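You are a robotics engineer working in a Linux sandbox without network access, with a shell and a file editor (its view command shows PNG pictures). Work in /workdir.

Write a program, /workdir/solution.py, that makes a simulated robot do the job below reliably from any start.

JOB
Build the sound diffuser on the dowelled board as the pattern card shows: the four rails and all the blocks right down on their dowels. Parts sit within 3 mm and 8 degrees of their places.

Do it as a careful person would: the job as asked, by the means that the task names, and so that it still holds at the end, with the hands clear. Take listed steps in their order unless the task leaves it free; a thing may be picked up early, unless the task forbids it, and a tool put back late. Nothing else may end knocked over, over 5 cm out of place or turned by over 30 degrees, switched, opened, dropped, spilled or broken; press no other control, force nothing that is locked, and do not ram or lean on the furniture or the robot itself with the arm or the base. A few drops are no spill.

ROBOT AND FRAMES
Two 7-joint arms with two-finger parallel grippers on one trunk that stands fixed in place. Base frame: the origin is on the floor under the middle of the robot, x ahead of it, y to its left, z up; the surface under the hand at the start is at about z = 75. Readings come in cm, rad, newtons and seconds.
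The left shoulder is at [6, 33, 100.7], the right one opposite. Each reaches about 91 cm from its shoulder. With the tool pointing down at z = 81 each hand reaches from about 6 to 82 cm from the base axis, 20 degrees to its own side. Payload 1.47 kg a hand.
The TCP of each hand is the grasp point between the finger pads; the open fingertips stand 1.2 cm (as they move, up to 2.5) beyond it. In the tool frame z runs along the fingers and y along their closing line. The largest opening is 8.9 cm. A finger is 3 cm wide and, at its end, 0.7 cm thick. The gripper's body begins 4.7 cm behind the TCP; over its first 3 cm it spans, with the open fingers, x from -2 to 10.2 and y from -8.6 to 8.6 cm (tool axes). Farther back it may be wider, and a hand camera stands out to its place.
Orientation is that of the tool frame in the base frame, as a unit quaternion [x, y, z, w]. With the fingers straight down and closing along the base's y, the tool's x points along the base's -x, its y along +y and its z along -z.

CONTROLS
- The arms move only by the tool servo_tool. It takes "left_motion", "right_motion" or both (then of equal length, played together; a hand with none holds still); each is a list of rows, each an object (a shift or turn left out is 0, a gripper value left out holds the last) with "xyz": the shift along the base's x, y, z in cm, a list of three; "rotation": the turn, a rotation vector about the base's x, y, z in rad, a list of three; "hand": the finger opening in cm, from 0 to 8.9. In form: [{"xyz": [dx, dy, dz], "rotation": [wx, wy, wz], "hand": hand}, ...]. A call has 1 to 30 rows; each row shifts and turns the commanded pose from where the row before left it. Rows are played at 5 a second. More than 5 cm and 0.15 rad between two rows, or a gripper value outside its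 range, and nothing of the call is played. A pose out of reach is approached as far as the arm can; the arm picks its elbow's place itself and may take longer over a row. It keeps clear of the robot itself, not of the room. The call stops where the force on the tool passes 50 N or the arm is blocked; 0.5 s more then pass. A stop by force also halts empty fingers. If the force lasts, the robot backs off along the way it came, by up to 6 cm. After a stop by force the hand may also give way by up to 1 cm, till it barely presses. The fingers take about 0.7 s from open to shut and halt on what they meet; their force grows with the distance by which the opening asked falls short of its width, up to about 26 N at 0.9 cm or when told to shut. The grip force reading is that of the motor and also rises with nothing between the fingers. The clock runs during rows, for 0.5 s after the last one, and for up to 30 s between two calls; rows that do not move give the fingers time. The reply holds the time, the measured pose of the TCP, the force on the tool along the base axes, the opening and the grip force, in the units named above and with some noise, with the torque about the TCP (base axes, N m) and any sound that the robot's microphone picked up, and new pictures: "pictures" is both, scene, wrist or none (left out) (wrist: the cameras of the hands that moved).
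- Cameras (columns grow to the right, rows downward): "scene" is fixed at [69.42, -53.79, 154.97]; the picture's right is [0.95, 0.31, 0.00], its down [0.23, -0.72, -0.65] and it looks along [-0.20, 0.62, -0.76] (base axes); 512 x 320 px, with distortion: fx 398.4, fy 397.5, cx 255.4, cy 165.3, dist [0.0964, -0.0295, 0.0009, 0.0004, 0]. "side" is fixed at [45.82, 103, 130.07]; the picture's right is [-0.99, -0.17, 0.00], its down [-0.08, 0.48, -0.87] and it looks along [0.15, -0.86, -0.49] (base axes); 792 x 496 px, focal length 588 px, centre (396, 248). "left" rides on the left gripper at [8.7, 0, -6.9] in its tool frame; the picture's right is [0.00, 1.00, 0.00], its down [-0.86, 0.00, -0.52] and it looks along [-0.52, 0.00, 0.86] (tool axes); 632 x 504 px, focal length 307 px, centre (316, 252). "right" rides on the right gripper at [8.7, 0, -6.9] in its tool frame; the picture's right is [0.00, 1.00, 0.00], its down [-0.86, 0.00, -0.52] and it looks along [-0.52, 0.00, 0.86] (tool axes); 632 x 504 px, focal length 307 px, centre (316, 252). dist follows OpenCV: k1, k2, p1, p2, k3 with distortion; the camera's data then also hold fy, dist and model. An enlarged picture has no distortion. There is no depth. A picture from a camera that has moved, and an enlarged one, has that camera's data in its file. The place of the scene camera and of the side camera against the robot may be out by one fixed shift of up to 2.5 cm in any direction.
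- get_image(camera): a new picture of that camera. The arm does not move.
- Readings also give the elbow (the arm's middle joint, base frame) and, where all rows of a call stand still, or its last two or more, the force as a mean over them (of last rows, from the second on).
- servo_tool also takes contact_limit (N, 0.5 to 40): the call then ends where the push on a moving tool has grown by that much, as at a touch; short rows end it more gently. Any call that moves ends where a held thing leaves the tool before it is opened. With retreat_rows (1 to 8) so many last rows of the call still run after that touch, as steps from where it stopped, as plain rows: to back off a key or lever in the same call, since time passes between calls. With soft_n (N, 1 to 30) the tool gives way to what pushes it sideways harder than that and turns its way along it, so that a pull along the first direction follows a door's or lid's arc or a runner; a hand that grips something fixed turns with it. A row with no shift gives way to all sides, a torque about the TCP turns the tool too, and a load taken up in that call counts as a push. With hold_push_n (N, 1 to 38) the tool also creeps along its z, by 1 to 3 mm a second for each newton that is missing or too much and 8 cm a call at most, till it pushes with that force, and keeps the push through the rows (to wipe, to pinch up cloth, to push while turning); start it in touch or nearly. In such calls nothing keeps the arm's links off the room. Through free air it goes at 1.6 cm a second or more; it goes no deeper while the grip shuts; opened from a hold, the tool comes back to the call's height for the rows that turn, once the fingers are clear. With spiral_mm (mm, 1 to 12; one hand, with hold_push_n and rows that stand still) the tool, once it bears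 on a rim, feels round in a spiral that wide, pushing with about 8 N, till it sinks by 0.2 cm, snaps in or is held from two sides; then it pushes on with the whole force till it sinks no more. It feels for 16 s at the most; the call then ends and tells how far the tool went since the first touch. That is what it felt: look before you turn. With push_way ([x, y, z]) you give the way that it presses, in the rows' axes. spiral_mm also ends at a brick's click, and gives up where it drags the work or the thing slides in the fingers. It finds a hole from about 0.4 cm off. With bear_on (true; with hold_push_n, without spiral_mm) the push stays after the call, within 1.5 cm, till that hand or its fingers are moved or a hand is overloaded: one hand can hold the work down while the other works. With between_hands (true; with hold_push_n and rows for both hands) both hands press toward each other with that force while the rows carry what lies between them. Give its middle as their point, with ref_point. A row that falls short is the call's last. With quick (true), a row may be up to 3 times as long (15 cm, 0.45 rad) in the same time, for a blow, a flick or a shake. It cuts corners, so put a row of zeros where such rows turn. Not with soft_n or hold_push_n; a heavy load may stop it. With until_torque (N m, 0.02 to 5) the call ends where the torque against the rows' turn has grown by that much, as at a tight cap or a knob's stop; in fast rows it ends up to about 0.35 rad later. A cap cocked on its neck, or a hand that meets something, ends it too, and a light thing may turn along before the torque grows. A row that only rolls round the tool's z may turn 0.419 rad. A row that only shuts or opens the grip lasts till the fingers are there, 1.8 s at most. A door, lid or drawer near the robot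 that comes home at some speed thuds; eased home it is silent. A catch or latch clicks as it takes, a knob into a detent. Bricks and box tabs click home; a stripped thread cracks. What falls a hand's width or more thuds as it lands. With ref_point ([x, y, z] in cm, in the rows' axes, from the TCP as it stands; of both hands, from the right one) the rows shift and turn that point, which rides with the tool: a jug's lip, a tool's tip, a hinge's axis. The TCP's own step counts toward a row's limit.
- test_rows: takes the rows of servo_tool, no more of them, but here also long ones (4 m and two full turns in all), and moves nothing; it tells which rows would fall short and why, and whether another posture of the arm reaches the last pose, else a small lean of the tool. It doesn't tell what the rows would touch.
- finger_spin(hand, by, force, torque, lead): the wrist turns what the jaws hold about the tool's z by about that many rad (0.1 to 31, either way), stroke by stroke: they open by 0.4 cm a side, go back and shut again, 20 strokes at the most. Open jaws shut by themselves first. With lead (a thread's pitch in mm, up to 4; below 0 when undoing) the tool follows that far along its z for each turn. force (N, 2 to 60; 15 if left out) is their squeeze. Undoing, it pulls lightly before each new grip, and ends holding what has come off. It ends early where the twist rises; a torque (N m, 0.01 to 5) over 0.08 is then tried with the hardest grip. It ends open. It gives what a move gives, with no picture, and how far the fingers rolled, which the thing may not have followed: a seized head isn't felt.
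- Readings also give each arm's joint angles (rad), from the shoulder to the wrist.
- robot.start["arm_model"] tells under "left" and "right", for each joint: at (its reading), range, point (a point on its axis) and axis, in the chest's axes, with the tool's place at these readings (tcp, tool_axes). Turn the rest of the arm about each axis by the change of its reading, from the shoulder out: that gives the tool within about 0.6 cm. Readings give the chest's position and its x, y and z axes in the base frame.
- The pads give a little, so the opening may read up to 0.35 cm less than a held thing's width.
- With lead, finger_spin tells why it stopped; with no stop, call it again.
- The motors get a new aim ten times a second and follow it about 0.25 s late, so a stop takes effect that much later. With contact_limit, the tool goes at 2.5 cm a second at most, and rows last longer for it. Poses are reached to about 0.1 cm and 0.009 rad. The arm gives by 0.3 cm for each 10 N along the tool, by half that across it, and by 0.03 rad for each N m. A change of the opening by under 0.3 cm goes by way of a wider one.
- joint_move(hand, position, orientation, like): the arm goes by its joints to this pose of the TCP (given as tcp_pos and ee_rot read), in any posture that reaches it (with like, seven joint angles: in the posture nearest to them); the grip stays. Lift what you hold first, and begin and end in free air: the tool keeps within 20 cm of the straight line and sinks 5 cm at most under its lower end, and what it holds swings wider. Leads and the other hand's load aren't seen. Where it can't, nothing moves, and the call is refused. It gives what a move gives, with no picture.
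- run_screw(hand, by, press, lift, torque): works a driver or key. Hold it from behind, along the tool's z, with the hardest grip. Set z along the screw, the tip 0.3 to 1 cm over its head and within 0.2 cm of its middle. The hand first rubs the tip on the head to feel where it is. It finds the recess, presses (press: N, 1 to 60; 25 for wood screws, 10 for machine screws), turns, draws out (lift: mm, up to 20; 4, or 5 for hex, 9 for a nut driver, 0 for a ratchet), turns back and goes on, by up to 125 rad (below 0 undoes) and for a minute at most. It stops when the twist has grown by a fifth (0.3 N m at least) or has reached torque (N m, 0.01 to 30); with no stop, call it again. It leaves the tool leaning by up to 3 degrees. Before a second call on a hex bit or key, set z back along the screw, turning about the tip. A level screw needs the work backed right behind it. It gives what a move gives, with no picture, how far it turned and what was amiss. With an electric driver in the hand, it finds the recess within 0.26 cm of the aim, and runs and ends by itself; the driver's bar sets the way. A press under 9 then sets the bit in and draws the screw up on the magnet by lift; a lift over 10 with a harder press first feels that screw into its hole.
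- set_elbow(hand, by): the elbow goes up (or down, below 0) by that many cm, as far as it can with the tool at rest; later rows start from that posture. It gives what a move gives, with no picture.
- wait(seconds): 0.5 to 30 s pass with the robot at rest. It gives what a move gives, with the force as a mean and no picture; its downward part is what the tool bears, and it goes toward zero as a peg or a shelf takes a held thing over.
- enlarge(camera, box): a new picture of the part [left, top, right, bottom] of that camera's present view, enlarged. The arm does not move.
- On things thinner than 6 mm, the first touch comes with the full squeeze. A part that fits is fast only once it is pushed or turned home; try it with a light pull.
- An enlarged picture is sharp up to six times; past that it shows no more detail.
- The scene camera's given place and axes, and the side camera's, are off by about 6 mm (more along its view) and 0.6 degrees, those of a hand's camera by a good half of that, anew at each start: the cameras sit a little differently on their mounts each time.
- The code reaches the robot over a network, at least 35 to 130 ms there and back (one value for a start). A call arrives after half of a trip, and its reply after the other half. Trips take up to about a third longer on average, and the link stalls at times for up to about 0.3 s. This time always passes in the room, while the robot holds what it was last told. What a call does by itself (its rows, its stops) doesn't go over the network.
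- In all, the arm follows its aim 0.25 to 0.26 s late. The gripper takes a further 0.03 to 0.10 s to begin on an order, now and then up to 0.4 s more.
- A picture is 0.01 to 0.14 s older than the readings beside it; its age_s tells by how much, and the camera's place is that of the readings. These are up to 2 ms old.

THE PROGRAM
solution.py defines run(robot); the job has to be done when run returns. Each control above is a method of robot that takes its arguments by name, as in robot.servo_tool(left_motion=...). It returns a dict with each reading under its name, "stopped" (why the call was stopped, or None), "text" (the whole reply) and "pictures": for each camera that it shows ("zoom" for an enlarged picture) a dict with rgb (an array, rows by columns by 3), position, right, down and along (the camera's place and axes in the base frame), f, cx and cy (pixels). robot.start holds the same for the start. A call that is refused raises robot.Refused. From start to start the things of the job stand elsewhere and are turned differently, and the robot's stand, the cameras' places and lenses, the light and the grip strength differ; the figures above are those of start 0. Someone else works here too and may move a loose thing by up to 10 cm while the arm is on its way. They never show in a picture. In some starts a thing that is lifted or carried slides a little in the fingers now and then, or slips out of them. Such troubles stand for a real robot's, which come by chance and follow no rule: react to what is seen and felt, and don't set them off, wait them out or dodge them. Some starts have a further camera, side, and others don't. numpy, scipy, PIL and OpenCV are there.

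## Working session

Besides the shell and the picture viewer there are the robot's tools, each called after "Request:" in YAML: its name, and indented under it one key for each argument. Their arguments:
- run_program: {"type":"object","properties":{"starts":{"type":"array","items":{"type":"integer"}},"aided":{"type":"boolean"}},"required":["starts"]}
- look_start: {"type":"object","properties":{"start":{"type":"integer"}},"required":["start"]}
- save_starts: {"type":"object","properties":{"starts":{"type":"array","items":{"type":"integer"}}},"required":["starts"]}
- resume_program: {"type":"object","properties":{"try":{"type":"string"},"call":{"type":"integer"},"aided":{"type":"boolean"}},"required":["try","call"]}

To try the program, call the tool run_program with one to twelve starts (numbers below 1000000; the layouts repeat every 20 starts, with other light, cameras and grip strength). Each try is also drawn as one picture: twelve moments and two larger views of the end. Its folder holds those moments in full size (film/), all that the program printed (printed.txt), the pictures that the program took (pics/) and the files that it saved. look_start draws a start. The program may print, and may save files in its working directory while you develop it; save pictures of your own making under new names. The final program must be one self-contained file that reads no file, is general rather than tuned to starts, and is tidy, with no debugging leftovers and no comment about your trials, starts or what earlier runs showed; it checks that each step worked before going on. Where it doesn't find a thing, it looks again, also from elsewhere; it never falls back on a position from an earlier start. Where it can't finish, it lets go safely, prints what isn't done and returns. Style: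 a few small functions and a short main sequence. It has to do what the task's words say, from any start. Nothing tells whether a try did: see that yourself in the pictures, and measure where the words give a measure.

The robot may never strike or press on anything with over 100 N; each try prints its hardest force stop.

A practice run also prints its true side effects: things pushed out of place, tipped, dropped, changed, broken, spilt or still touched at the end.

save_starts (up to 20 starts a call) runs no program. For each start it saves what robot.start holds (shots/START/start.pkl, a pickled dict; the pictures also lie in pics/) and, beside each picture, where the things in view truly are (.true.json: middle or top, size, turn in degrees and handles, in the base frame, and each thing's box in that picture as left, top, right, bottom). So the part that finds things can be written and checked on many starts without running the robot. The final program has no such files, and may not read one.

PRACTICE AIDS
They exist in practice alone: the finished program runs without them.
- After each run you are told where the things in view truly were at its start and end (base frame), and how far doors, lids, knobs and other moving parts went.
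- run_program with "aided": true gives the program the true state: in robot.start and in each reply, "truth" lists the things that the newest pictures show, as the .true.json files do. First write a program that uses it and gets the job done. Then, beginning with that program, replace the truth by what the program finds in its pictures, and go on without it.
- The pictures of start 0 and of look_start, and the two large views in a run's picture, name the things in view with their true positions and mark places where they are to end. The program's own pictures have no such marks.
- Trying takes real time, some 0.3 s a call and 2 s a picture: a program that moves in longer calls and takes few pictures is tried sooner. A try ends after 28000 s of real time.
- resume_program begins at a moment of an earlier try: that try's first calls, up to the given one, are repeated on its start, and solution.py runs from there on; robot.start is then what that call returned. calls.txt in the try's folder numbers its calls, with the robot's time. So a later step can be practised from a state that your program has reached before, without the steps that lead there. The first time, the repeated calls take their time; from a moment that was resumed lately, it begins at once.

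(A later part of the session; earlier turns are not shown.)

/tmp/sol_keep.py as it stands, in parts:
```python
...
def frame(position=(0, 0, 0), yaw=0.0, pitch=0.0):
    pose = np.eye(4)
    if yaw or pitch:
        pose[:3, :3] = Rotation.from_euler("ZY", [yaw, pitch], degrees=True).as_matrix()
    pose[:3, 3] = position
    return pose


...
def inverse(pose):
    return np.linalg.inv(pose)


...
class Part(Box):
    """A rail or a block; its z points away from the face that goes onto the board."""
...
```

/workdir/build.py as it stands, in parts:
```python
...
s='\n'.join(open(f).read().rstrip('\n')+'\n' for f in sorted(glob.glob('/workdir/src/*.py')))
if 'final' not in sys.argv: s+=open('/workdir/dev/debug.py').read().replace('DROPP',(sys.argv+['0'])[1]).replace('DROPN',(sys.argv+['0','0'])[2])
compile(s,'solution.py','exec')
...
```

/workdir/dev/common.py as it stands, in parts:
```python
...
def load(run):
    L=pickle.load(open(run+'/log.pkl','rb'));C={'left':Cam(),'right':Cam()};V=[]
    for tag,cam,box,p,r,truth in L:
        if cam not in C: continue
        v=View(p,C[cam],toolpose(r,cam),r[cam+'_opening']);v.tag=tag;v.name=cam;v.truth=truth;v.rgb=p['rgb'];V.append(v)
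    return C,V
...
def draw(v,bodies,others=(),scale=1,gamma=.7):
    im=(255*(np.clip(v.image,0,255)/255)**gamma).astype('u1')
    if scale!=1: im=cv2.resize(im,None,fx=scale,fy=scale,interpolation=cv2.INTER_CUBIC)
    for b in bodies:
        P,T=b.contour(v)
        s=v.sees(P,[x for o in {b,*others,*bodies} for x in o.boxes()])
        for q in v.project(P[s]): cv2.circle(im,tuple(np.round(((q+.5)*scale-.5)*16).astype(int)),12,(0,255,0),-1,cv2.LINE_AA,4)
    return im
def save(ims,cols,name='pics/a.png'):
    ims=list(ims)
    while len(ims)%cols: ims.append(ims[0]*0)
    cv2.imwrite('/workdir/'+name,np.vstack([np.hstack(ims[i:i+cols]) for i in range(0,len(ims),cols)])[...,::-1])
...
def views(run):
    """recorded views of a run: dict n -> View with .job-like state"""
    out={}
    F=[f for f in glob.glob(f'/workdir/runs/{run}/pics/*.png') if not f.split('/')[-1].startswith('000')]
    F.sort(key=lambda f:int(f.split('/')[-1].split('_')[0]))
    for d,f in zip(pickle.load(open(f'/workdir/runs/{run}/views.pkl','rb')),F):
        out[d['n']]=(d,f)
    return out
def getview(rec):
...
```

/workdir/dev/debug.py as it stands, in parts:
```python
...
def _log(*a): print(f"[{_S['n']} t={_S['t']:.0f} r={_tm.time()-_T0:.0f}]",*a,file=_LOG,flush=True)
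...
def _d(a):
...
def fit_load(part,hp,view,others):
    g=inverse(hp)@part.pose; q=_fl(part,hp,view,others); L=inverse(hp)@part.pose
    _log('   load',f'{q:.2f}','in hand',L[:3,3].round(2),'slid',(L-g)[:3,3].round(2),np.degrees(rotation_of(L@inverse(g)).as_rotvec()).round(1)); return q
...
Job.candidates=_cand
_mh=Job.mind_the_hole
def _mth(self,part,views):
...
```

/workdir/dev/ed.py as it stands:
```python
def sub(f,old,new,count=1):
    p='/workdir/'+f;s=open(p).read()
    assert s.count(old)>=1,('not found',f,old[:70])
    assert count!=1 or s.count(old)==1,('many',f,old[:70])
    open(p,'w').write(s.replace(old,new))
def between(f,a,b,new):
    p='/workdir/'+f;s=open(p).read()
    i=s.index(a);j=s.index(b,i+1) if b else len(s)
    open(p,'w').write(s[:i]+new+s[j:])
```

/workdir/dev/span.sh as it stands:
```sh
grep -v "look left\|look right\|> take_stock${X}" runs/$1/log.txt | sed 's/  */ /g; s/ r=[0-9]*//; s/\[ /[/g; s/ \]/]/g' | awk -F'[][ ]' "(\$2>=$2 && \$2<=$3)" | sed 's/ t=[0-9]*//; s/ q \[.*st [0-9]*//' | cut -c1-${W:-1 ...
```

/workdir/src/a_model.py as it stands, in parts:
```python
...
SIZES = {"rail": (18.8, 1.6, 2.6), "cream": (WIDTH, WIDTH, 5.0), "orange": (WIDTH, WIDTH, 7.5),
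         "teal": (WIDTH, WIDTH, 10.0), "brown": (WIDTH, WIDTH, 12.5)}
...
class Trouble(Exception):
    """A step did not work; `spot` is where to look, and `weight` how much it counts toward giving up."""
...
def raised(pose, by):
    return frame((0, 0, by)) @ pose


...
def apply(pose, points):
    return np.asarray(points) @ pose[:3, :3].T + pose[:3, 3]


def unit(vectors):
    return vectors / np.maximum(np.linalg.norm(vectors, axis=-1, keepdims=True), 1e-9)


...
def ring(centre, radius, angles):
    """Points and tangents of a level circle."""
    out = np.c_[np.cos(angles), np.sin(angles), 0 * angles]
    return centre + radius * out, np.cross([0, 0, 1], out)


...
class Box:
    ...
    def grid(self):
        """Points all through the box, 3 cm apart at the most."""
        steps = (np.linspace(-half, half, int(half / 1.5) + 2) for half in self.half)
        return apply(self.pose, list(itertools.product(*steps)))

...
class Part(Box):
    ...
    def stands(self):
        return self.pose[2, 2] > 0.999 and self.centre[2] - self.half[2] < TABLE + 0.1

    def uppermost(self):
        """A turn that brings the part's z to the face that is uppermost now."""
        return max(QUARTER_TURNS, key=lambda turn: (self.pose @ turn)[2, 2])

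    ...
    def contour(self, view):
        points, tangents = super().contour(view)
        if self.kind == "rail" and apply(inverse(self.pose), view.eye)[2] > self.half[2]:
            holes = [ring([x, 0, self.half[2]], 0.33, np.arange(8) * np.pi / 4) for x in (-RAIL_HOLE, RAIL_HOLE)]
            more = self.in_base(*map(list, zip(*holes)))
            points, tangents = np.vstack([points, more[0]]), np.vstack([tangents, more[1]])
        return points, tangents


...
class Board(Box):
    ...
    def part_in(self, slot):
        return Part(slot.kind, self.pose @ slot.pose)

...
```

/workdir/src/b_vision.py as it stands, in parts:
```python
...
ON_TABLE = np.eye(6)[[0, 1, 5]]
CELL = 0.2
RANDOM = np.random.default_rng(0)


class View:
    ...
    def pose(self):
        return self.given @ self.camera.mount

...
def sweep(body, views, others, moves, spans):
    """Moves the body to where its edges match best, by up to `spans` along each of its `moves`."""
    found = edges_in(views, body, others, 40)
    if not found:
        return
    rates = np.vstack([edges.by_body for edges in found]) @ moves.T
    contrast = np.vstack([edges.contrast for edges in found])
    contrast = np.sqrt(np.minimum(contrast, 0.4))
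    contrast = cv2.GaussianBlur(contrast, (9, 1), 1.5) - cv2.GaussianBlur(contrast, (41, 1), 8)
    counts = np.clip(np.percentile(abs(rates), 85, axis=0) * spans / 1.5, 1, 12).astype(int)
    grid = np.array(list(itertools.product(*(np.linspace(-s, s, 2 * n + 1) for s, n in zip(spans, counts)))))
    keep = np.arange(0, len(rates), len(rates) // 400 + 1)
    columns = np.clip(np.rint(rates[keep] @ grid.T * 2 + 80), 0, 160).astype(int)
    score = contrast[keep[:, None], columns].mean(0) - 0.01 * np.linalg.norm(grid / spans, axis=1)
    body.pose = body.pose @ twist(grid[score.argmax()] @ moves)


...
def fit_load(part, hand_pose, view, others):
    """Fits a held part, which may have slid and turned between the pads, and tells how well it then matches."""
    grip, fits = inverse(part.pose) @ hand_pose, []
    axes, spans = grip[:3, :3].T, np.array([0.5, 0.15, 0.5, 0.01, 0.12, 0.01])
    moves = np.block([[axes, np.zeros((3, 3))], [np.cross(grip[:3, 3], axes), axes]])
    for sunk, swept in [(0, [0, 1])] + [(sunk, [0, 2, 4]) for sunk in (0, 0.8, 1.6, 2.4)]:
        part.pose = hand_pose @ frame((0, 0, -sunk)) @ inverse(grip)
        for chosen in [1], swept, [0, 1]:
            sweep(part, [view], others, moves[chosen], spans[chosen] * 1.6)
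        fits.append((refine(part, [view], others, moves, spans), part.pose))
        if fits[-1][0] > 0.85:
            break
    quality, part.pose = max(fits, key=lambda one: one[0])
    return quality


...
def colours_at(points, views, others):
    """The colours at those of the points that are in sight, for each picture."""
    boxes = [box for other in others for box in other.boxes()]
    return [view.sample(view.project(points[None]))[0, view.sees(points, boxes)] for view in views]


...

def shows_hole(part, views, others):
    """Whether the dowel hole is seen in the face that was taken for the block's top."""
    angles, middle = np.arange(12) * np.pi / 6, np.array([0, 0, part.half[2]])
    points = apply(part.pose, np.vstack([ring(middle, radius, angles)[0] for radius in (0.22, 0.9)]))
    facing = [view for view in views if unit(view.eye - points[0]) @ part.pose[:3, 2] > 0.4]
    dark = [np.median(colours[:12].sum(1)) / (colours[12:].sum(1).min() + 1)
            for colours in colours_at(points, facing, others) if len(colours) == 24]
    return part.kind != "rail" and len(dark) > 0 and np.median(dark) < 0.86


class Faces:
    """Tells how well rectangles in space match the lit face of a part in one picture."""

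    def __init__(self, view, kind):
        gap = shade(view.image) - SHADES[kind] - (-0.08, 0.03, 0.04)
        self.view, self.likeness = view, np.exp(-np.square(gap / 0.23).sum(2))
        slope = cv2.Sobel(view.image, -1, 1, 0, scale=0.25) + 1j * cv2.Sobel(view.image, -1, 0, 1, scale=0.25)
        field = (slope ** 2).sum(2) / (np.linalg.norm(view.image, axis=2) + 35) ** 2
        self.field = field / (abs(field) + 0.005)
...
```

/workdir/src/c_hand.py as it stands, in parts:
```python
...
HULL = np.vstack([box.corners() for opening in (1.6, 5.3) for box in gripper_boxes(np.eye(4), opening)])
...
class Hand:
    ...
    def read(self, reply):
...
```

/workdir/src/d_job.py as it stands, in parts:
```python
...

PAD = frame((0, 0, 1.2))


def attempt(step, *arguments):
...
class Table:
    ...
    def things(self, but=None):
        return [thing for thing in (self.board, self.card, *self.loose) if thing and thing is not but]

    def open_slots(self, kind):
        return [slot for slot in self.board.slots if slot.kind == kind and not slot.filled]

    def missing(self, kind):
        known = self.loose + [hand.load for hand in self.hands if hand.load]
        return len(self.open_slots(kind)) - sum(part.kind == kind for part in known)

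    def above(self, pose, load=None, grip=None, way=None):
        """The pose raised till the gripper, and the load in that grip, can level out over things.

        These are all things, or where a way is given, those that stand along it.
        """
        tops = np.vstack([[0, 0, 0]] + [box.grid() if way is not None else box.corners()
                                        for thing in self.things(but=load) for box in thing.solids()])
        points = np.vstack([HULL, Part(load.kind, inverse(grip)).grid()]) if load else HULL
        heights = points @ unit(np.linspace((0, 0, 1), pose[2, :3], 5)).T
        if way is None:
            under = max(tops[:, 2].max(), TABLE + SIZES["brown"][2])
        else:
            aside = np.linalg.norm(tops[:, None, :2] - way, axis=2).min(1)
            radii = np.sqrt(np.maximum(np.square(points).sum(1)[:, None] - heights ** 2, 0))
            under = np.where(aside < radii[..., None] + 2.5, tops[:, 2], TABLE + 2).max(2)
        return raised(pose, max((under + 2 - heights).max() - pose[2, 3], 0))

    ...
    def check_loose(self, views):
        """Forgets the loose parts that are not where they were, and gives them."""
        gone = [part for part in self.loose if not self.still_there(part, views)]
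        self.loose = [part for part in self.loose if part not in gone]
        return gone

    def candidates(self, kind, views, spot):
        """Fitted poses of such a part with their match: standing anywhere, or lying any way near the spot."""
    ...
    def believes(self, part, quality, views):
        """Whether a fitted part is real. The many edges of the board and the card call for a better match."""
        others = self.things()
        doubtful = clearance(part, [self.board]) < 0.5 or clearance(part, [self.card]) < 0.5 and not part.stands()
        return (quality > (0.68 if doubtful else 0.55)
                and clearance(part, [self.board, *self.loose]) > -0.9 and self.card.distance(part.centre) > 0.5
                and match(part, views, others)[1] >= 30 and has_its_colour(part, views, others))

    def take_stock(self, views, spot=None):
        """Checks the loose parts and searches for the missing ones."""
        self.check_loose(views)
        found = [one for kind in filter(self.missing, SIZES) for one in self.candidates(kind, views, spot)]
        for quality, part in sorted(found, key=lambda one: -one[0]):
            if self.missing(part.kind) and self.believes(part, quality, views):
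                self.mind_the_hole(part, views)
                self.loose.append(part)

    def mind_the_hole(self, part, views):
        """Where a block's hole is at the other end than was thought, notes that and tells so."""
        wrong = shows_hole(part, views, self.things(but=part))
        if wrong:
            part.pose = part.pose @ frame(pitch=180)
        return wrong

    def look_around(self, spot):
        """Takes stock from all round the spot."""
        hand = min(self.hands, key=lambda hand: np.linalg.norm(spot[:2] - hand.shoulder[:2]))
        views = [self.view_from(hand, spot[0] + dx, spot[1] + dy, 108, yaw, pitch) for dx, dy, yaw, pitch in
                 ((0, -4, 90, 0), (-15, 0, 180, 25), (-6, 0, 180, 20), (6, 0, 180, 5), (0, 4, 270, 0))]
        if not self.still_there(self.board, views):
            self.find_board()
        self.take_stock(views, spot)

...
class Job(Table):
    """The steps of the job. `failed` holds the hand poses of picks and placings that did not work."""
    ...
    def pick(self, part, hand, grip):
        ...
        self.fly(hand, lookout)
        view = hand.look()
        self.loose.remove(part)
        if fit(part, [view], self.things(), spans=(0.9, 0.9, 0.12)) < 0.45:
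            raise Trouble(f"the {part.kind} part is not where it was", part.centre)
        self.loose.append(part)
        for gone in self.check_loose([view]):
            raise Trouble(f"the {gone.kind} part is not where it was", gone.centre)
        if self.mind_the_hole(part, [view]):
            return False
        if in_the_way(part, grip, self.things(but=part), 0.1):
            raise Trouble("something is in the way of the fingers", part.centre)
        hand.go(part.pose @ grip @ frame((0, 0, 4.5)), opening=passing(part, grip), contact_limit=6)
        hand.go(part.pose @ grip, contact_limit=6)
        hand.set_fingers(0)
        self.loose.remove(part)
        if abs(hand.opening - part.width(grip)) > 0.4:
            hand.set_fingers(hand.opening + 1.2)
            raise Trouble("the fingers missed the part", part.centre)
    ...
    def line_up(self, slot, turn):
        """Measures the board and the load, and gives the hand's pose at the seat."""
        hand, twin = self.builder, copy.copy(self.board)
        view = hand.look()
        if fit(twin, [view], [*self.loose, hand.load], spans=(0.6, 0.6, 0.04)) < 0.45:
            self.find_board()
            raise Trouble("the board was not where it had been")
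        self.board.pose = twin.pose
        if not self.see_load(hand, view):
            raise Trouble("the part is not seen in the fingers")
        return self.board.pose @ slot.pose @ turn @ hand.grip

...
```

View /workdir/pics/a.png

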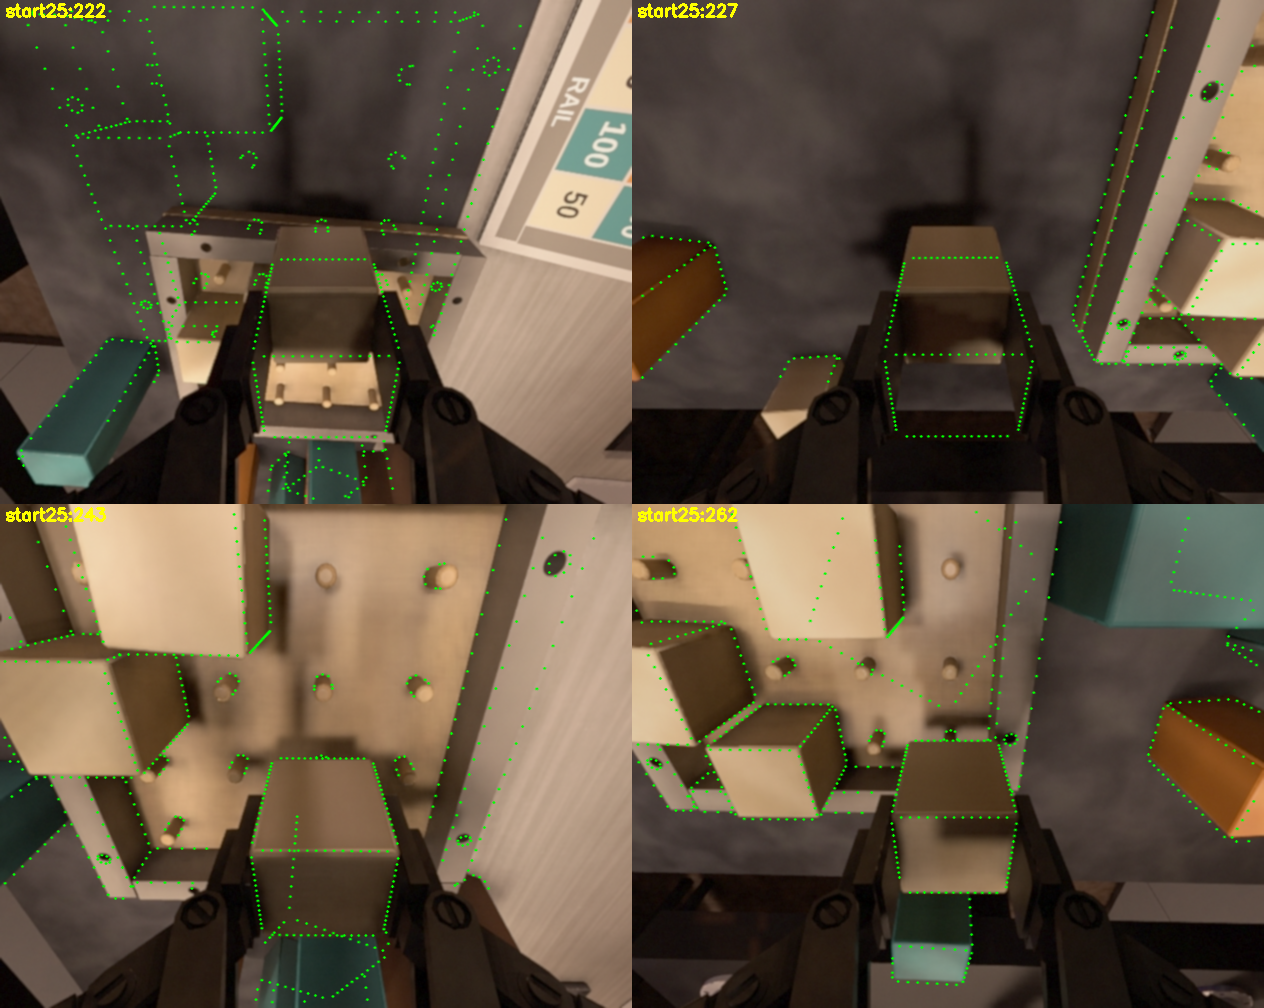

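```bash
cd /workdir && grep calibrate runs/019_start*/log.txt | grep "<" | sed 's/  */ /g' | cut -c6-150; X='\|  move \|STOP' bash dev/span.sh 019_start25 86 129; for r in 27 33 24 25; do grep seated runs/019_start$r/log.txt | awk '{printf "%s/%s ",$6,$8}'; echo; done
```

```text
019_start24/log.txt:[9 t=19 r=21] < calibrate [-0.13 -0.37 -0.43] [ 0.2 0.1 -0.1] board [50.08 17.29 75.9 ] [0.7 0. 0. ]
019_start24/log.txt:[28 t=54 r=61] < calibrate [-0.27 -0.09 0.35] [-0.3 -0.4 -0.1] board [50.08 17.29 75.9 ] [0.7 0. 0. ]
019_start25/log.txt:[9 t=19 r=23] < calibrate [-0.23 -0.22 0.35] [ 0.2 -0.1 -0.2] board [54.99 23.91 75.9 ] [5.9 0. 0. ]
019_start25/log.txt:[28 t=54 r=62] < calibrate [-0.23 0.09 0.33] [-0.1 -0.2 -0. ] board [54.99 23.91 75.9 ] [5.9 0. 0. ]
019_start27/log.txt:[9 t=19 r=25] < calibrate [-0.06 -0.3 0.07] [ 0.1 0.2 -0.1] board [45.04 11.43 75.9 ] [-1.1 0. 0. ]
019_start27/log.txt:[28 t=55 r=63] < calibrate [-0.46 0.13 0.08] [ 0. 0.1 -0.3] board [45.04 11.43 75.9 ] [-1.1 0. 0. ]
019_start33/log.txt:[10 t=24 r=27] < calibrate [ 0.06 -0.36 -0.3 ] [-0.1 0.4 -0.1] board [52.12 9.35 75.9 ] [0.8 0. 0. ]
019_start33/log.txt:[29 t=59 r=65] < calibrate [ 0.31 -0.21 0.04] [-0.1 0.1 0. ] board [52.12 9.35 75.9 ] [0.8 0. 0. ]
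[88] > seat slot rail [-0.8 9.5] [0. 0. 0.] [0. 0. 0.] 
[91] fit board 0.92 [55. 23.94 75.9] [5.8 0. 0.] moved [-0.02 0.07 0.] [-0.1 0. 0.]
[91] load 0.74 in hand [-0.31 -0.06 -2.11] slid [-0.22 -0.06 -0.33] [-0.1 -0.6 -0.3]
[93] fit board 0.73 [54.99 23.95 75.9] [6.2 0. 0.] moved [-0.01 0.01 0.] [0.4 0. 0.]
[93] load 0.80 in hand [-0.44 -0.08 -2.09] slid [-0.13 -0.03 0.03] [-0. -0.2 -0.]
[93] > lower [52.72 33.18 80.18] [-173.5 0.6 0.1] 2.60 [-0.13 0.11 0.] 
[98] < lower False high 1.37 entry 2.6 off [0.03 -0.08] turn [-0.6 0.5 -0.4] aside [-0.13 0.11]
[100] fit board 0.73 [54.99 23.91 75.9] [6.2 0. 0.] moved [-0.01 -0.04 0.] [0. 0. 0.]
[100] load 0.78 in hand [-0.44 -0.05 -2.09] slid [-0. 0.03 -0.01] [-0. -0.2 0.1]
[100] > lower [52.7 33.17 80.19] [-173.6 0.8 0.1] 2.60 [-0.13 0.11 0.] 
[105] < lower False high 1.34 entry 2.6 off [0.07 -0.03] turn [0.3 0.6 0.2] aside [-0.13 0.11]
[107] fit board 0.76 [55. 23.95 75.9] [6.3 0. 0.] moved [0.01 0.04 0.] [0. 0. 0.]
[107] load 0.80 in hand [-0.37 -0.09 -2.11] slid [0.07 -0.04 -0.02] [-0. -0.1 -0.1]
[107] > lower [52.89 33.18 80.21] [-173.5 0.9 0.2] 2.60 [-0.13 0.11 0.] 
[112] < lower False high 1.34 entry 2.6 off [-0.01 0.07] turn [-0.4 0.5 0.] aside [-0.13 0.11]
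[114] fit board 0.74 [55.01 23.95 75.9] [6.2 0. 0.] moved [0.02 -0.01 0.] [-0. 0. 0.]
[114] load 0.81 in hand [-0.47 -0.1 -2.09] slid [-0.09 -0.01 0.02] [-0. -0.3 0.1]
[114] > lower [52.57 33.16 80.18] [-173.6 1.1 0.2] 2.60 [-0.13 0.11 0.] 
[119] < lower False high 1.37 entry 2.6 off [0.02 -0.01] turn [-0.1 0.7 -0.2] aside [-0.13 0.11]
[121] fit board 0.78 [55.01 23.93 75.9] [6. 0. 0.] moved [-0. -0.02 0.] [-0.2 0. 0.]
[121] load 0.84 in hand [-0.05 -0.07 -2.13] slid [0.42 0.03 -0.04] [0.1 0.3 0.1]
[121] > lower [53.15 33.34 80.23] [-173.9 0.8 0.1] 2.60 [-0.13 0.11 0.] 
[126] < lower True high -0.09 entry 2.6 off [0.06 -0.11] turn [0.1 0.2 -0.] aside [-0.13 0.11]
[129] seated rail 0.90 dz -0.16
[129] > move_aside teal@[62.83 48.86 80.] [-27.6 0. 0.] 
[129] > pick teal@[62.83 48.86 80.] [-27.6 0. 0.] left [0. 0. 4.2] [180. 0. 0.] 
0.86/-0.02 0.84/-0.08 0.94/-0.13 0.82/-0.05 0.92/-0.30 0.95/-0.20 0.79/-0.22 0.84/-0.34 0.92/-0.19 0.86/-0.20 1.00/-0.26 0.92/-0.20 0.93/-0.18 0.97/-0.19 0.99/-0.19 0.86/-0.24 0.95/-0.24 0.87/-0.19 0.86/-0.21 0.95/-0.19 
0.89/0.01 0.97/0.02 0.97/-0.05 0.93/-0.07 0.97/-0.19 0.94/-0.22 0.86/-0.13 0.93/-0.13 0.93/-0.10 0.99/-0.10 0.88/-0.06 0.90/-0.02 0.92/-0.06 0.96/-0.10 0.95/-0.03 0.97/-0.10 0.98/-0.09 0.78/-0.12 0.91/-0.11 0.98/-0.06 
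0.84/-0.01 0.91/-0.05 0.95/-0.04 0.88/-0.13 0.86/-0.19 0.98/-0.24 0.95/-0.18 0.89/-0.30 0.97/-0.28 0.84/-0.20 0.97/-0.21 0.95/-0.19 0.88/-0.17 0.93/-0.20 0.86/-0.19 0.98/-0.24 0.76/-0.21 0.93/-0.23 0.95/-0.23 0.98/-0.19 
0.85/-0.01 0.86/-0.11 0.90/-0.16 0.90/-0.11 0.91/-0.33 0.89/-0.29 0.88/-0.16 0.60/0.83 0.80/-0.23 0.87/-0.24 0.75/-0.15 0.98/-0.22 0.95/-0.17 0.93/-0.19 0.97/-0.19 0.95/-0.24 0.86/-0.27 0.78/-0.17 0.93/-0.24 0.85/-0.22 0.90/-0.26 
```

```bash
cd /workdir && cat > /tmp/v.py <<'E'
exec(open('/workdir/dev/common.py').read())
R=views('019_start25');ims=[]
for n in 100,121:
    v=getview(R[n]);ims.append(draw(v,[v.load],[v.board],2)[0:760,340:930])
    for dx in np.arange(-.5,.7,.1):
        p=Part('rail',v.hand@frame((dx,0,0))@inverse(v.hand)@v.load.pose);x0=(inverse(v.hand)@p.pose)[0,3]
        q=fit_load(p,v.hand,v,[v.board]);print(f'{x0:.2f}->{(inverse(v.hand)@p.pose)[0,3]:.2f}/{q:.2f}',end=' ')
    print()
save(ims,2)
E
python3 /tmp/v.py
```

```text
-0.94->-0.44/0.78 -0.84->-0.35/0.83 -0.74->-0.44/0.78 -0.64->-0.35/0.83 -0.54->-0.44/0.78 -0.44->-0.44/0.78 -0.34->-0.01/0.84 -0.24->-0.06/0.89 -0.14->-0.01/0.84 -0.04->-0.06/0.89 0.06->-0.06/0.89 0.16->-0.06/0.89 
-0.97->-0.36/0.82 -0.87->-0.06/0.87 -0.77->-0.36/0.83 -0.67->-0.20/0.76 -0.57->-0.06/0.87 -0.47->-0.05/0.84 -0.37->-0.06/0.87 -0.27->-0.06/0.87 -0.17->-0.02/0.84 -0.07->-0.06/0.87 0.03->-0.06/0.87 0.13->-0.06/0.87 
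```

View /workdir/pics/a.png

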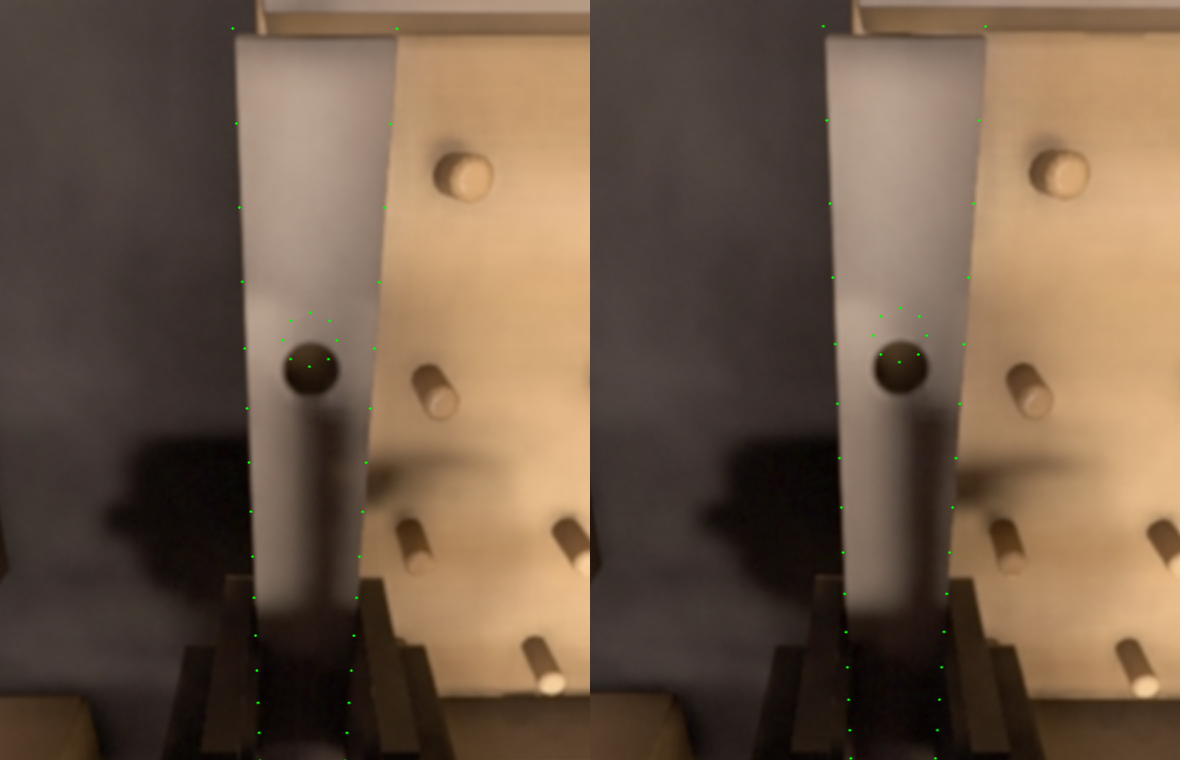

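```bash
cd /workdir && cat > /tmp/e2.py <<'E'
exec(open('/workdir/dev/ed.py').read())
A,B,C,D='src/a_model.py','src/b_vision.py','src/c_hand.py','src/d_job.py'
sub(A,'np.arange(8) * np.pi / 4','np.arange(20) * np.pi / 10')
between(B,'def shows_hole(','class Faces','''def lightness_of_top(part, views, others):
    """How light the middle of the block's top is against its surround: under HOLE_SHADE for the dowel hole."""
    angles, middle = np.arange(12) * np.pi / 6, np.array([0, 0, part.half[2]])
    points = apply(part.pose, np.vstack([ring(middle, radius, angles)[0] for radius in (0.22, 0.9)]))
    facing = [view for view in views if unit(view.eye - points[0]) @ part.pose[:3, 2] > 0.4]
    shares = [np.median(colours[:12].sum(1)) / (colours[12:].sum(1).min() + 1)
              for colours in colours_at(points, facing, others) if len(colours) == 24]
    return np.median(shares) if shares and part.kind != "rail" else HOLE_SHADE


''')
sub(B,'CELL = 0.2\n','CELL = 0.2\nHOLE_SHADE = 0.86\n')
between(D,'    def take_stock(self','    def look_around','''    def take_stock(self, views, spot=None):
        """Checks the loose parts and searches for the missing ones."""
        self.check_loose(views)
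        found = [one for kind in filter(self.missing, SIZES) for one in self.candidates(kind, views, spot)]
        for quality, part in sorted(found, key=lambda one: -one[0]):
            if self.missing(part.kind) and self.believes(part, quality, views):
                self.note(part, views)

    def note(self, part, views):
        """Adds a part that was found, with its hole at the likelier end; it may also sit in a slot of its own."""
        for slot in self.open_slots(part.kind):
            if np.linalg.norm(self.board.part_in(slot).centre - part.centre) < 0.4 and abs(part.pose[2, 2]) > 0.998:
                slot.filled = True
                return
        ends = sorted((part, part.reversed()), key=lambda one: -one.pose[2, 2])
        self.loose.append(max(ends, key=lambda one: lightness_of_top(one, views, self.things())))

''')
sub(D,'''        if self.mind_the_hole(part, [view]):
            return False
''','''        if lightness_of_top(part, [view], self.things(but=part)) < HOLE_SHADE:
            part.pose = part.reversed().pose
            return False
''')
sub(A,'''    def uppermost(self):''','''    def reversed(self):
        return Part(self.kind, self.pose @ frame(pitch=180))

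    def uppermost(self):''')
sub(D,'''            raise Trouble("the board was not where it had been")''','''            raise Trouble("the board was not where it had been", self.board.centre)''')
sub(D,'''        points = np.vstack([HULL, Part(load.kind, inverse(grip)).grid()]) if load else HULL
''','''        points = np.vstack([HULL, Part(load.kind, raised(inverse(grip), -SLIDE)).grid()]) if load else HULL
''')
sub(D,'PAD = frame((0, 0, 1.2))\n','PAD = frame((0, 0, 1.2))\nSLIDE = 2.0\n')
sub(D,'''The pose raised till the gripper, and the load in that grip, can level out over things.
''','''The pose raised till the gripper, and the load in that grip even if it slides, can level out over things.
''')
between('dev/debug.py','_mh=Job.mind','_pf=Job','''_lt=lightness_of_top
def lightness_of_top(part,views,others):
    r=_lt(part,views,others)
    if r<.9 and r!=HOLE_SHADE or len(views)>1 and not part.stands() and part.kind!='rail': _log('   HOLE',f'{r:.2f}',len(views),_d(part))
    return r
''')
E
python3 /tmp/e2.py; python3 /tmp/v.py; cat dev/loadtest.py
```

```text
-0.94->-0.36/0.78 -0.84->-0.35/0.78 -0.74->-0.44/0.71 -0.64->-0.36/0.78 -0.54->-0.44/0.72 -0.44->-0.44/0.72 -0.34->-0.02/0.89 -0.24->-0.02/0.89 -0.14->-0.02/0.89 -0.04->-0.02/0.89 0.06->-0.02/0.89 0.16->-0.07/0.89 
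-0.97->-0.36/0.77 -0.87->-0.36/0.77 -0.77->-0.35/0.77 -0.67->-0.32/0.77 -0.57->-0.07/0.87 -0.47->-0.36/0.77 -0.37->-0.02/0.87 -0.27->-0.02/0.87 -0.17->-0.07/0.87 -0.07->-0.07/0.87 0.03->-0.07/0.87 0.13->-0.07/0.87 
exec(open('/workdir/dev/common.py').read())
import re
t=time.time()
for run in sys.argv[1:]:
    R=views(run);out=[]
    for l in open(f'/workdir/runs/{run}/log.txt'):
        m=re.match(r'\[(\d+) .*load ([\d.]+) in hand \[(.*?)\] \[(.*?)\]',l)
        if not m: continue
        v=getview(R[int(m[1])]);g=inverse(v.hand)@v.load.pose
        q=fit_load(v.load,v.hand,v,[x for x in v.things if x is not v.load]);L=inverse(v.hand)@v.load.pose
        old=np.array(m[3].split(),float)
        if q<.75 or abs(L[:3,3]-old).max()>.1: print(run[4:],m[1],v.load.kind,'old',m[2],old,'new %.2f'%q,L[:3,3].round(2),np.degrees(rotation_of(L@inverse(g)).as_rotvec()).round(1),'was',g[:3,3].round(2))
        out.append(q)
    print(run,len(out),np.round(np.percentile(out,[0,10,50]),2),round(time.time()-t))
```

```bash
cd /workdir && sed -i 's/np.percentile(abs(rates), 85, axis=0)/np.percentile(abs(rates), 95, axis=0)/' src/b_vision.py && python3 /tmp/v.py && sed -i 's/in hand \\\[(.\*?)\\\] \\\[/in hand \\[(.*?)\\] slid \\[/' dev/loadtest.py && (python3 dev/loadtest.py 019_start25 019_start24 > /tmp/h1.txt & python3 dev/loadtest.py 019_start27 019_start33 > /tmp/h2.txt; wait); cat /tmp/h1.txt /tmp/h2.txt | sed 's/  */ /g'
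```

```text
-0.94->-0.36/0.78 -0.84->-0.36/0.78 -0.74->-0.37/0.78 -0.64->-0.36/0.78 -0.54->-0.36/0.78 -0.44->-0.36/0.78 -0.34->-0.02/0.89 -0.24->-0.02/0.89 -0.14->-0.02/0.89 -0.04->-0.07/0.89 0.06->-0.02/0.89 0.16->-0.02/0.89 
-0.97->-0.35/0.77 -0.87->-0.31/0.75 -0.77->-0.36/0.77 -0.67->-0.20/0.71 -0.57->-0.35/0.77 -0.47->-0.07/0.87 -0.37->-0.02/0.87 -0.27->-0.02/0.87 -0.17->-0.07/0.87 -0.07->-0.07/0.87 0.03->-0.07/0.87 0.13->-0.07/0.87 
start25 91 rail old 0.74 [-0.31 -0.06 -2.11] new 0.88 [-0.06 -0.05 -2.19] [ 0.1 -0.2 -0.3] was [-0.1 0. -1.78]
start25 93 rail old 0.80 [-0.44 -0.08 -2.09] new 0.86 [-0.11 -0.08 -2.16] [ 0.1 0.6 -0. ] was [-0.31 -0.06 -2.11]
start25 107 rail old 0.80 [-0.37 -0.09 -2.11] new 0.92 [-0.08 -0.09 -2.2 ] [ 0. 0.4 -0.1] was [-0.44 -0.05 -2.09]
start25 114 rail old 0.81 [-0.47 -0.1 -2.09] new 0.85 [-0.04 -0.09 -2.23] [0.1 0.3 0.1] was [-0.37 -0.09 -2.11]
start25 553 brown old 0.68 [ 0.22 -0.06 -5.35] new 0.68 [ 0.22 -0.07 -5.35] [-0. 0.7 -0.2] was [ 0.1 -0. -5.17]
start25 588 brown old 0.71 [ 0.1 0.09 -5.52] new 0.74 [ 0.16 0.08 -5.55] [ 0.7 0.5 -0. ] was [ 0.12 0. -5.35]
start25 620 brown old 0.66 [-0.01 0. -5.46] new 0.66 [-0.01 0. -5.46] [-0. 0. -0.2] was [-0.07 -0. -5.24]
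start25 652 brown old 0.72 [ 0.2 0.05 -6.75] new 0.72 [ 0.21 0.05 -6.76] [-0.1 0. -0.3] was [ 0.15 -0. -6.57]
019_start25 48 [0.66 0.77 0.84] 35
start24 315 teal old 0.71 [ 0.14 -0.11 -4.15] new 0.71 [ 0.14 -0.11 -4.15] [ 0.3 -1. 0.1] was [ 0.04 0. -3.99]
start24 432 brown old 0.73 [ 0.02 -0.03 -5.46] new 0.73 [ 0.01 -0.03 -5.46] [ 0.4 0.3 -0. ] was [ 0.08 0. -5.29]
019_start24 35 [0.71 0.77 0.83] 57
start27 97 teal old 0.68 [ 0.06 0.02 -4.36] new 0.72 [ 0.01 0. -4.34] [ 0.2 -0.6 -0.2] was [-0.06 0. -4.26]
start27 149 cream old 0.75 [ 0.06 -0.06 -1.54] new 0.75 [ 0.06 -0.06 -1.54] [ 0.2 -1.1 0. ] was [-0.01 -0. -1.38]
start27 229 orange old 0.74 [ 0.33 -0.03 -3.02] new 0.75 [ 0.31 -0.02 -3. ] [0.2 0.6 0. ] was [ 0.07 -0. -2.85]
start27 301 orange old 0.66 [ 0.43 -0.08 -2.53] new 0.65 [ 0.43 -0.08 -2.52] [ 0.5 -0. 0. ] was [ 0.46 0. -2.38]
start27 369 teal old 0.71 [ 0.21 0.06 -4.12] new 0.59 [ 0.15 0.03 -4.11] [-0.2 2.2 -0.5] was [-0.05 -0. -3.96]
start27 487 brown old 0.72 [-0.15 -0. -5.72] new 0.73 [-0.1 -0. -5.76] [-0. -0.3 -0.3] was [-0.03 0. -5.29]
start27 504 brown old 0.69 [-0.06 -0.12 -5.4 ] new 0.69 [-0.06 -0.12 -5.4 ] [-0. 0.8 0.1] was [ 0.01 -0. -5.18]
start27 557 brown old 0.71 [ 0.11 0.01 -5.4 ] new 0.71 [ 0.11 0.01 -5.4 ] [ 0.7 -0.1 0.4] was [-0.06 -0. -5.24]
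start27 559 brown old 0.68 [ 0.14 -0.01 -5.4 ] new 0.68 [ 0.15 -0.01 -5.4 ] [-0. 0.1 -0.2] was [ 0.11 0.01 -5.4 ]
start27 577 brown old 0.70 [ 1.16 0.02 -5.55] new 0.70 [ 1.16 0.02 -5.55] [0.4 0.1 0.2] was [ 1.11 0. -5.36]
start27 674 brown old 0.64 [-2.29 -0.19 0.31] new 0.64 [-2.29 -0.19 0.31] [ 0.1 1.3 -0. ] was [-2.18 -0. -0.15]
019_start27 41 [0.59 0.69 0.8 ] 34
start33 80 rail old 0.89 [-4.01 -0.1 -2.61] new 0.85 [-3.91 -0.1 -2.66] [-0. -0.2 -0.1] was [-4.01 0. -2.56]
start33 458 brown old 0.74 [ 0.11 -0.03 -5.77] new 0.75 [ 0.11 -0.03 -5.77] [0.3 0.5 0. ] was [ 0.08 -0. -5.55]
019_start33 38 [0.75 0.79 0.84] 55
```

```bash
cd /workdir && cat > /tmp/e2.py <<'E'
exec(open('/workdir/dev/ed.py').read())
A,B,C,D='src/a_model.py','src/b_vision.py','src/c_hand.py','src/d_job.py'
sub(B,'''    for sunk, swept in [(0, [0, 1])] + [(sunk, [0, 2, 4]) for sunk in (0, 0.8, 1.6, 2.4)]:
        part.pose = hand_pose @ frame((0, 0, -sunk)) @ inverse(grip)
''','''    starts = [((x, 0, 0), [0, 1]) for x in (0, 0.4, -0.4)] + [((0, 0, -z), [0, 2, 4]) for z in (0, 0.8, 1.6, 2.4)]
    for slid, swept in starts:
        part.pose = hand_pose @ frame(slid) @ inverse(grip)
''')
sub(B,'axis=0) * spans / 1.5','axis=0) * spans / 1.5')
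s=open('/workdir/'+B).read().replace('abs(rates), 95,','abs(rates), 85,');open('/workdir/'+B,'w').write(s)
E
python3 /tmp/e2.py; python3 /tmp/v.py; X='\|  move \|STOP\|load \|fit board\|lower' W=140 bash dev/span.sh 019_start27 436 690
```

```text
-0.94->-0.36/0.78 -0.84->-0.35/0.78 -0.74->-0.44/0.72 -0.64->-0.36/0.78 -0.54->-0.37/0.78 -0.44->-0.35/0.78 -0.34->-0.02/0.89 -0.24->-0.02/0.89 -0.14->-0.02/0.89 -0.04->-0.02/0.89 0.06->-0.02/0.89 0.16->-0.07/0.89 
-0.97->-0.35/0.77 -0.87->-0.34/0.77 -0.77->-0.35/0.77 -0.67->-0.32/0.77 -0.57->-0.07/0.87 -0.47->-0.07/0.87 -0.37->-0.07/0.87 -0.27->-0.07/0.87 -0.17->-0.07/0.87 -0.07->-0.07/0.87 0.03->-0.07/0.87 0.13->-0.07/0.87 
[446] seated teal 0.86 dz -0.24
[446] > pick brown@[67.91 38.43 81.25] [-1.2 0. 0.] left [0. 0. 5.25] [90. 0. 0.] 
[449] fit brown 0.86 [67.84 38.54 81.25] [-1. 0. 0.] moved [-0.08 0.12 0.] [0.2 0. 0.]
[452] > seat slot brown [2.2 -6.5] [0. 0. 0.] [-90. 0. 0.] 
[453] !!! TROUBLE the brown part slipped out of the fingers [67.86 38.68 95.02]
[453] > recover ([67.86 38.68 95.02]) 
[453] > look_around [67.86 38.68 95.02] 
[463] cands brown ['0.95[58.9 36.6 77.1][1. 0. 0.]', '0.94[58.9 36.6 77.1][1. 0. 0.]', '0.94[58.9 36.6 77.1][1. 0. 0.]']
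[463] < take_stock brown[58.9 36.6 77.1][1. 0. 0.][0, 0, 0, 0, 0]
[463] > move_aside brown@[58.88 36.59 77.06] [26.1 -90. 0.] 
[463] > pick brown@[58.88 36.59 77.06] [26.1 -90. 0.] left [1.8 0. 2.97] [180. -60. 0.] 
[466] fit brown 0.70 [58.89 36.59 77.06] [26.4 -90. 0.] moved [0. -0.01 -0.01] [0. 0. 0.3]
[469] > set_down left 
[470] place brown@[49.53 35.5 81.25] [116.4 0. 0.] hand [48.74 37.1 84.13] [-63.6 -60.4 0.]
[478] > pick brown@[59.07 42.54 81.25] [-11.4 0. 0.] left [0. 0. 5.25] [90. 0. 0.] 
[481] fit brown 0.84 [58.93 42.5 81.25] [-8.9 0. 0.] moved [-0.13 -0.07 0.] [2.6 0. 0.]
[484] > seat slot brown [2.2 -6.5] [0. 0. 0.] [-90. 0. 0.] 
[495] seated brown 0.95 dz -0.24
[495] > pick brown@[49.59 35.58 81.25] [114.7 0. 0.] left [0. 0. 5.25] [0. 0. 0.] 
[498] fit brown 0.90 [49.6 35.58 81.25] [116.7 0. 0.] moved [-0.01 -0.01 0.] [2. 0. 0.]
[501] > seat slot brown [6.5 -2.2] [0. 0. 0.] [-90. 0. 0.] 
[512] seated brown 0.87 dz -0.19
[512] > move_aside brown@[60.24 -18.11 81.25] [-26.3 0. 0.] 
[512] > pick brown@[60.24 -18.11 81.25] [-26.3 0. 0.] right [0. 0. 5.45] [180. 0. 0.] 
[516] fit brown 0.77 [60.47 -17.89 81.25] [-32. 0. 0.] moved [0.11 0.29 0.] [-5.7 0. 0.]
[519] > set_down right 
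[520] place brown@[52.56 -8.07 81.25] [-32.3 0. 0.] hand [52.42 -7.99 86.71] [147.7 -0.1 0.]
[521] !!! TROUBLE the brown part slipped out of the fingers [60.59 -17.92 85.35]
[521] > recover ([60.59 -17.92 85.35]) 
[521] > look_around [60.59 -17.92 85.35] 
[532] cands brown ['0.89[60.4 -17.5 81.2][0. 0. 1.]', '0.82[60.4 -17.5 81.2][0. 0. 1.]', '0.76[66.1 -0.7 81.2][0. 0. 1.]']
[532] < take_stock [0, 0, 0, 0, 0]
[532] > move_aside brown@[60.37 -17.52 81.25] [59.2 0. 0.] 
[532] > pick brown@[60.37 -17.52 81.25] [59.2 0. 0.] right [0. 0. 5.45] [180. 0. 0.] 
[535] fit brown 0.78 [60.31 -17.41 81.25] [56.7 0. 0.] moved [0.07 0.12 0.] [-2.6 0. 0.]
[538] > set_down right 
[539] place brown@[46.76 -8.34 81.25] [56.2 0. 0.] hand [46.74 -8.36 86.65] [-123.8 -0.1 -0.]
[547] > pick brown@[46.77 -8.29 81.25] [55.3 0. 0.] left [0. 0. 5.25] [0. 0. 0.] 
[551] fit brown 0.80 [46.67 -8.43 81.25] [55.7 0. 0.] moved [-0.16 0. 0.] [0.4 0. 0.]
[554] > seat slot brown [-2.2 2.2] [0. 0. 0.] [180. 0. 0.] 
[567] seated brown 0.86 dz -0.21
[567] > move_aside brown@[66.11 -0.74 81.25] [-7.2 0. 0.] 
[567] > pick brown@[66.11 -0.74 81.25] [-7.2 0. 0.] left [-0.31 0. 5.41] [180. 15. 0.] 
[570] fit brown 0.89 [66.06 -0.66 81.25] [-4.1 0. 0.] moved [-0.06 0.08 0.] [3.1 0. 0.]
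[573] > set_down left 
[574] place brown@[46.54 -8.08 81.25] [-4.4 0. 0.] hand [46.24 -8.05 86.72] [175.6 14.8 -0.]
[582] > pick brown@[46.58 -8.01 81.25] [-1.6 0. 0.] left [0. 0. 6.55] [0. 0. 0.] 
[585] fit brown 0.78 [46.52 -8. 81.25] [-4.8 0. 0.] moved [-0.06 0.01 0.] [-3.2 0. 0.]
[588] > seat slot brown [6.5 6.5] [0. 0. 0.] [90. 0. 0.] 
[589] !!! TROUBLE the brown part slipped out of the fingers [46.4 -8.08 93.31]
[589] > recover ([46.4 -8.08 93.31]) 
[589] > look_around [46.4 -8.08 93.31] 
[600] cands brown ['0.93[57.9 -7.2 77.1][1. 0. 0.]', '0.93[57.9 -7.2 77.1][1. 0. 0.]', '0.93[57.9 -7.2 77.1][1. 0. 0.]']
[600] < take_stock brown[57.9 -7.2 77.1][1. 0. 0.][0, 0, 0, 0, 0]
[600] > move_aside brown@[57.93 -7.25 77.06] [7.7 -90. 0.] 
[600] > pick brown@[57.93 -7.25 77.06] [7.7 -90. 0.] left [1.61 0. 0.85] [180. -45. 0.] 
[604] fit brown 0.90 [58. -7.11 77.06] [7. -90. 0.] moved [0. 0.12 -0.09] [0. 0. -0.6]
[607] > set_down left 
[608] place brown@[46.71 -8.25 81.25] [-127.3 0. 0.] hand [45.73 -9.53 82.17] [52.7 -45.1 -0.]
[609] !!! TROUBLE the brown part slipped out of the fingers [57.96 -7.06 88.61]
[609] > recover ([57.96 -7.06 88.61]) 
[609] > look_around [57.96 -7.06 88.61] 
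[621] cands brown ['0.94[58.2 -6.6 77.1][1. 0. 0.]', '0.94[58.2 -6.6 77.1][1. 0. 0.]', '0.94[58.2 -6.6 77.1][1. 0. 0.]']
[621] < take_stock brown[58.2 -6.6 77.1][1. 0. 0.][0, 0, 0, 0, 0]
[621] > move_aside brown@[58.15 -6.63 77.06] [16.1 -90. 0.] 
[621] > pick brown@[58.15 -6.63 77.06] [16.1 -90. 0.] left [1.61 0. 0.85] [180. -45. 0.] 
[625] fit brown 0.80 [58.26 -6.53 77.06] [17. -90. 0.] moved [0. 0.07 -0.13] [0. 0. 0.9]
[628] > set_down left 
[629] place brown@[49.73 -12.73 81.25] [-162.5 0. 0.] hand [48.17 -13.22 82.05] [17.5 -45.3 -0.]
[631] !!! TROUBLE the brown part slipped out of the fingers [50.76 -11.09 92.46]
[631] > recover ([50.76 -11.09 92.46]) 
[631] > look_around [50.76 -11.09 92.46] 
[643] cands brown ['0.93[53.4 -4.1 79.1][0.92 0.13 -0.37]', '0.93[53.4 -4.1 79.1][0.92 -0.13 0.37]', '0.93[53.4 -4.1 79.1][0.92 0.13 -0.37]'
[643] < take_stock brown[53.4 -4.1 79.1][0.92 0.13 -0.37][0, 0, 0, 0, 0]
[643] > move_aside brown@[53.38 -4.11 79.11] [-92.1 -67.1 160.7] 
[643] > pick brown@[53.38 -4.11 79.11] [-92.1 -67.1 160.7] right [1.1 0. 2.97] [180. -60. 0.] 
[646] fit brown 0.94 [53.34 -3.74 79.11] [-92.4 -67.1 160.7] moved [-0.14 0.16 -0.3] [0.1 -0. -0.3]
[649] > set_down right 
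[650] place brown@[40.72 -8.28 81.25] [-20.1 0. 0.] hand [41.73 -8.65 84.32] [159.9 -60. 0.]
[651] !!! TROUBLE the brown part slipped out of the fingers [53.41 -3.58 90.19]
[651] > recover ([53.41 -3.58 90.19]) 
[651] > look_around [53.41 -3.58 90.19] 
[652] > untangle 
[653] < untangle [60. -33. -41. 120. -21. 87. 25.]
[663] cands brown ['0.87[52.1 -4. 79.2][0.92 -0.15 0.36]', '0.87[52.1 -4. 79.2][0.92 0.15 -0.36]', '0.87[52.1 -4. 79.2][0.92 -0.15 0.36]']
[663] < take_stock brown[52.1 -4. 79.2][0.92 -0.15 0.36][0, 0, 0, 0, 0]
[663] > move_aside brown@[52.06 -3.98 79.2] [-92.3 -67.2 -22.5] 
[663] > pick brown@[52.06 -3.98 79.2] [-92.3 -67.2 -22.5] left [1.61 0. -1.53] [0. 45. 0.] 
[667] fit brown 0.88 [51.86 -4.07 79.2] [-92.7 -67.2 -22.5] moved [0.04 -0.14 -0.16] [-0.1 0.1 -0.4]
[670] > set_down left 
[671] place brown@[42.23 -14.2 81.25] [-158.6 0. 0.] hand [40.69 -14.8 79.82] [-158.6 44.8 -0.]
[679] > pick brown@[42.17 -14.19 81.25] [-158.5 0. 0.] left [0. 0. 6.55] [0. 0. 0.] 
[682] fit brown 0.82 [42.26 -14.38 81.25] [-157.8 0. 0.] moved [-0.02 0.21 0.] [0.8 0. 0.]
[682] HOLE brown@[42.26 -14.38 81.25] [22.2 0. 180.]
[682] > move_aside brown@[42.26 -14.38 81.25] [22.2 0. 180.] 
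[682] > pick brown@[42.26 -14.38 81.25] [22.2 0. 180.] left [-1.55 0. -5.1] [0. 45. 180.] 
[685] fit brown 0.85 [42.27 -14.35 81.25] [21.8 0. 180.] moved [0.02 -0.02 -0.] [0.4 0. 0.]
[688] > set_down left 
[689] place brown@[43.73 30.8 77.06] [-112.9 90. 0.] hand [45.76 35.6 78.54] [67.1 44.8 0.]
```

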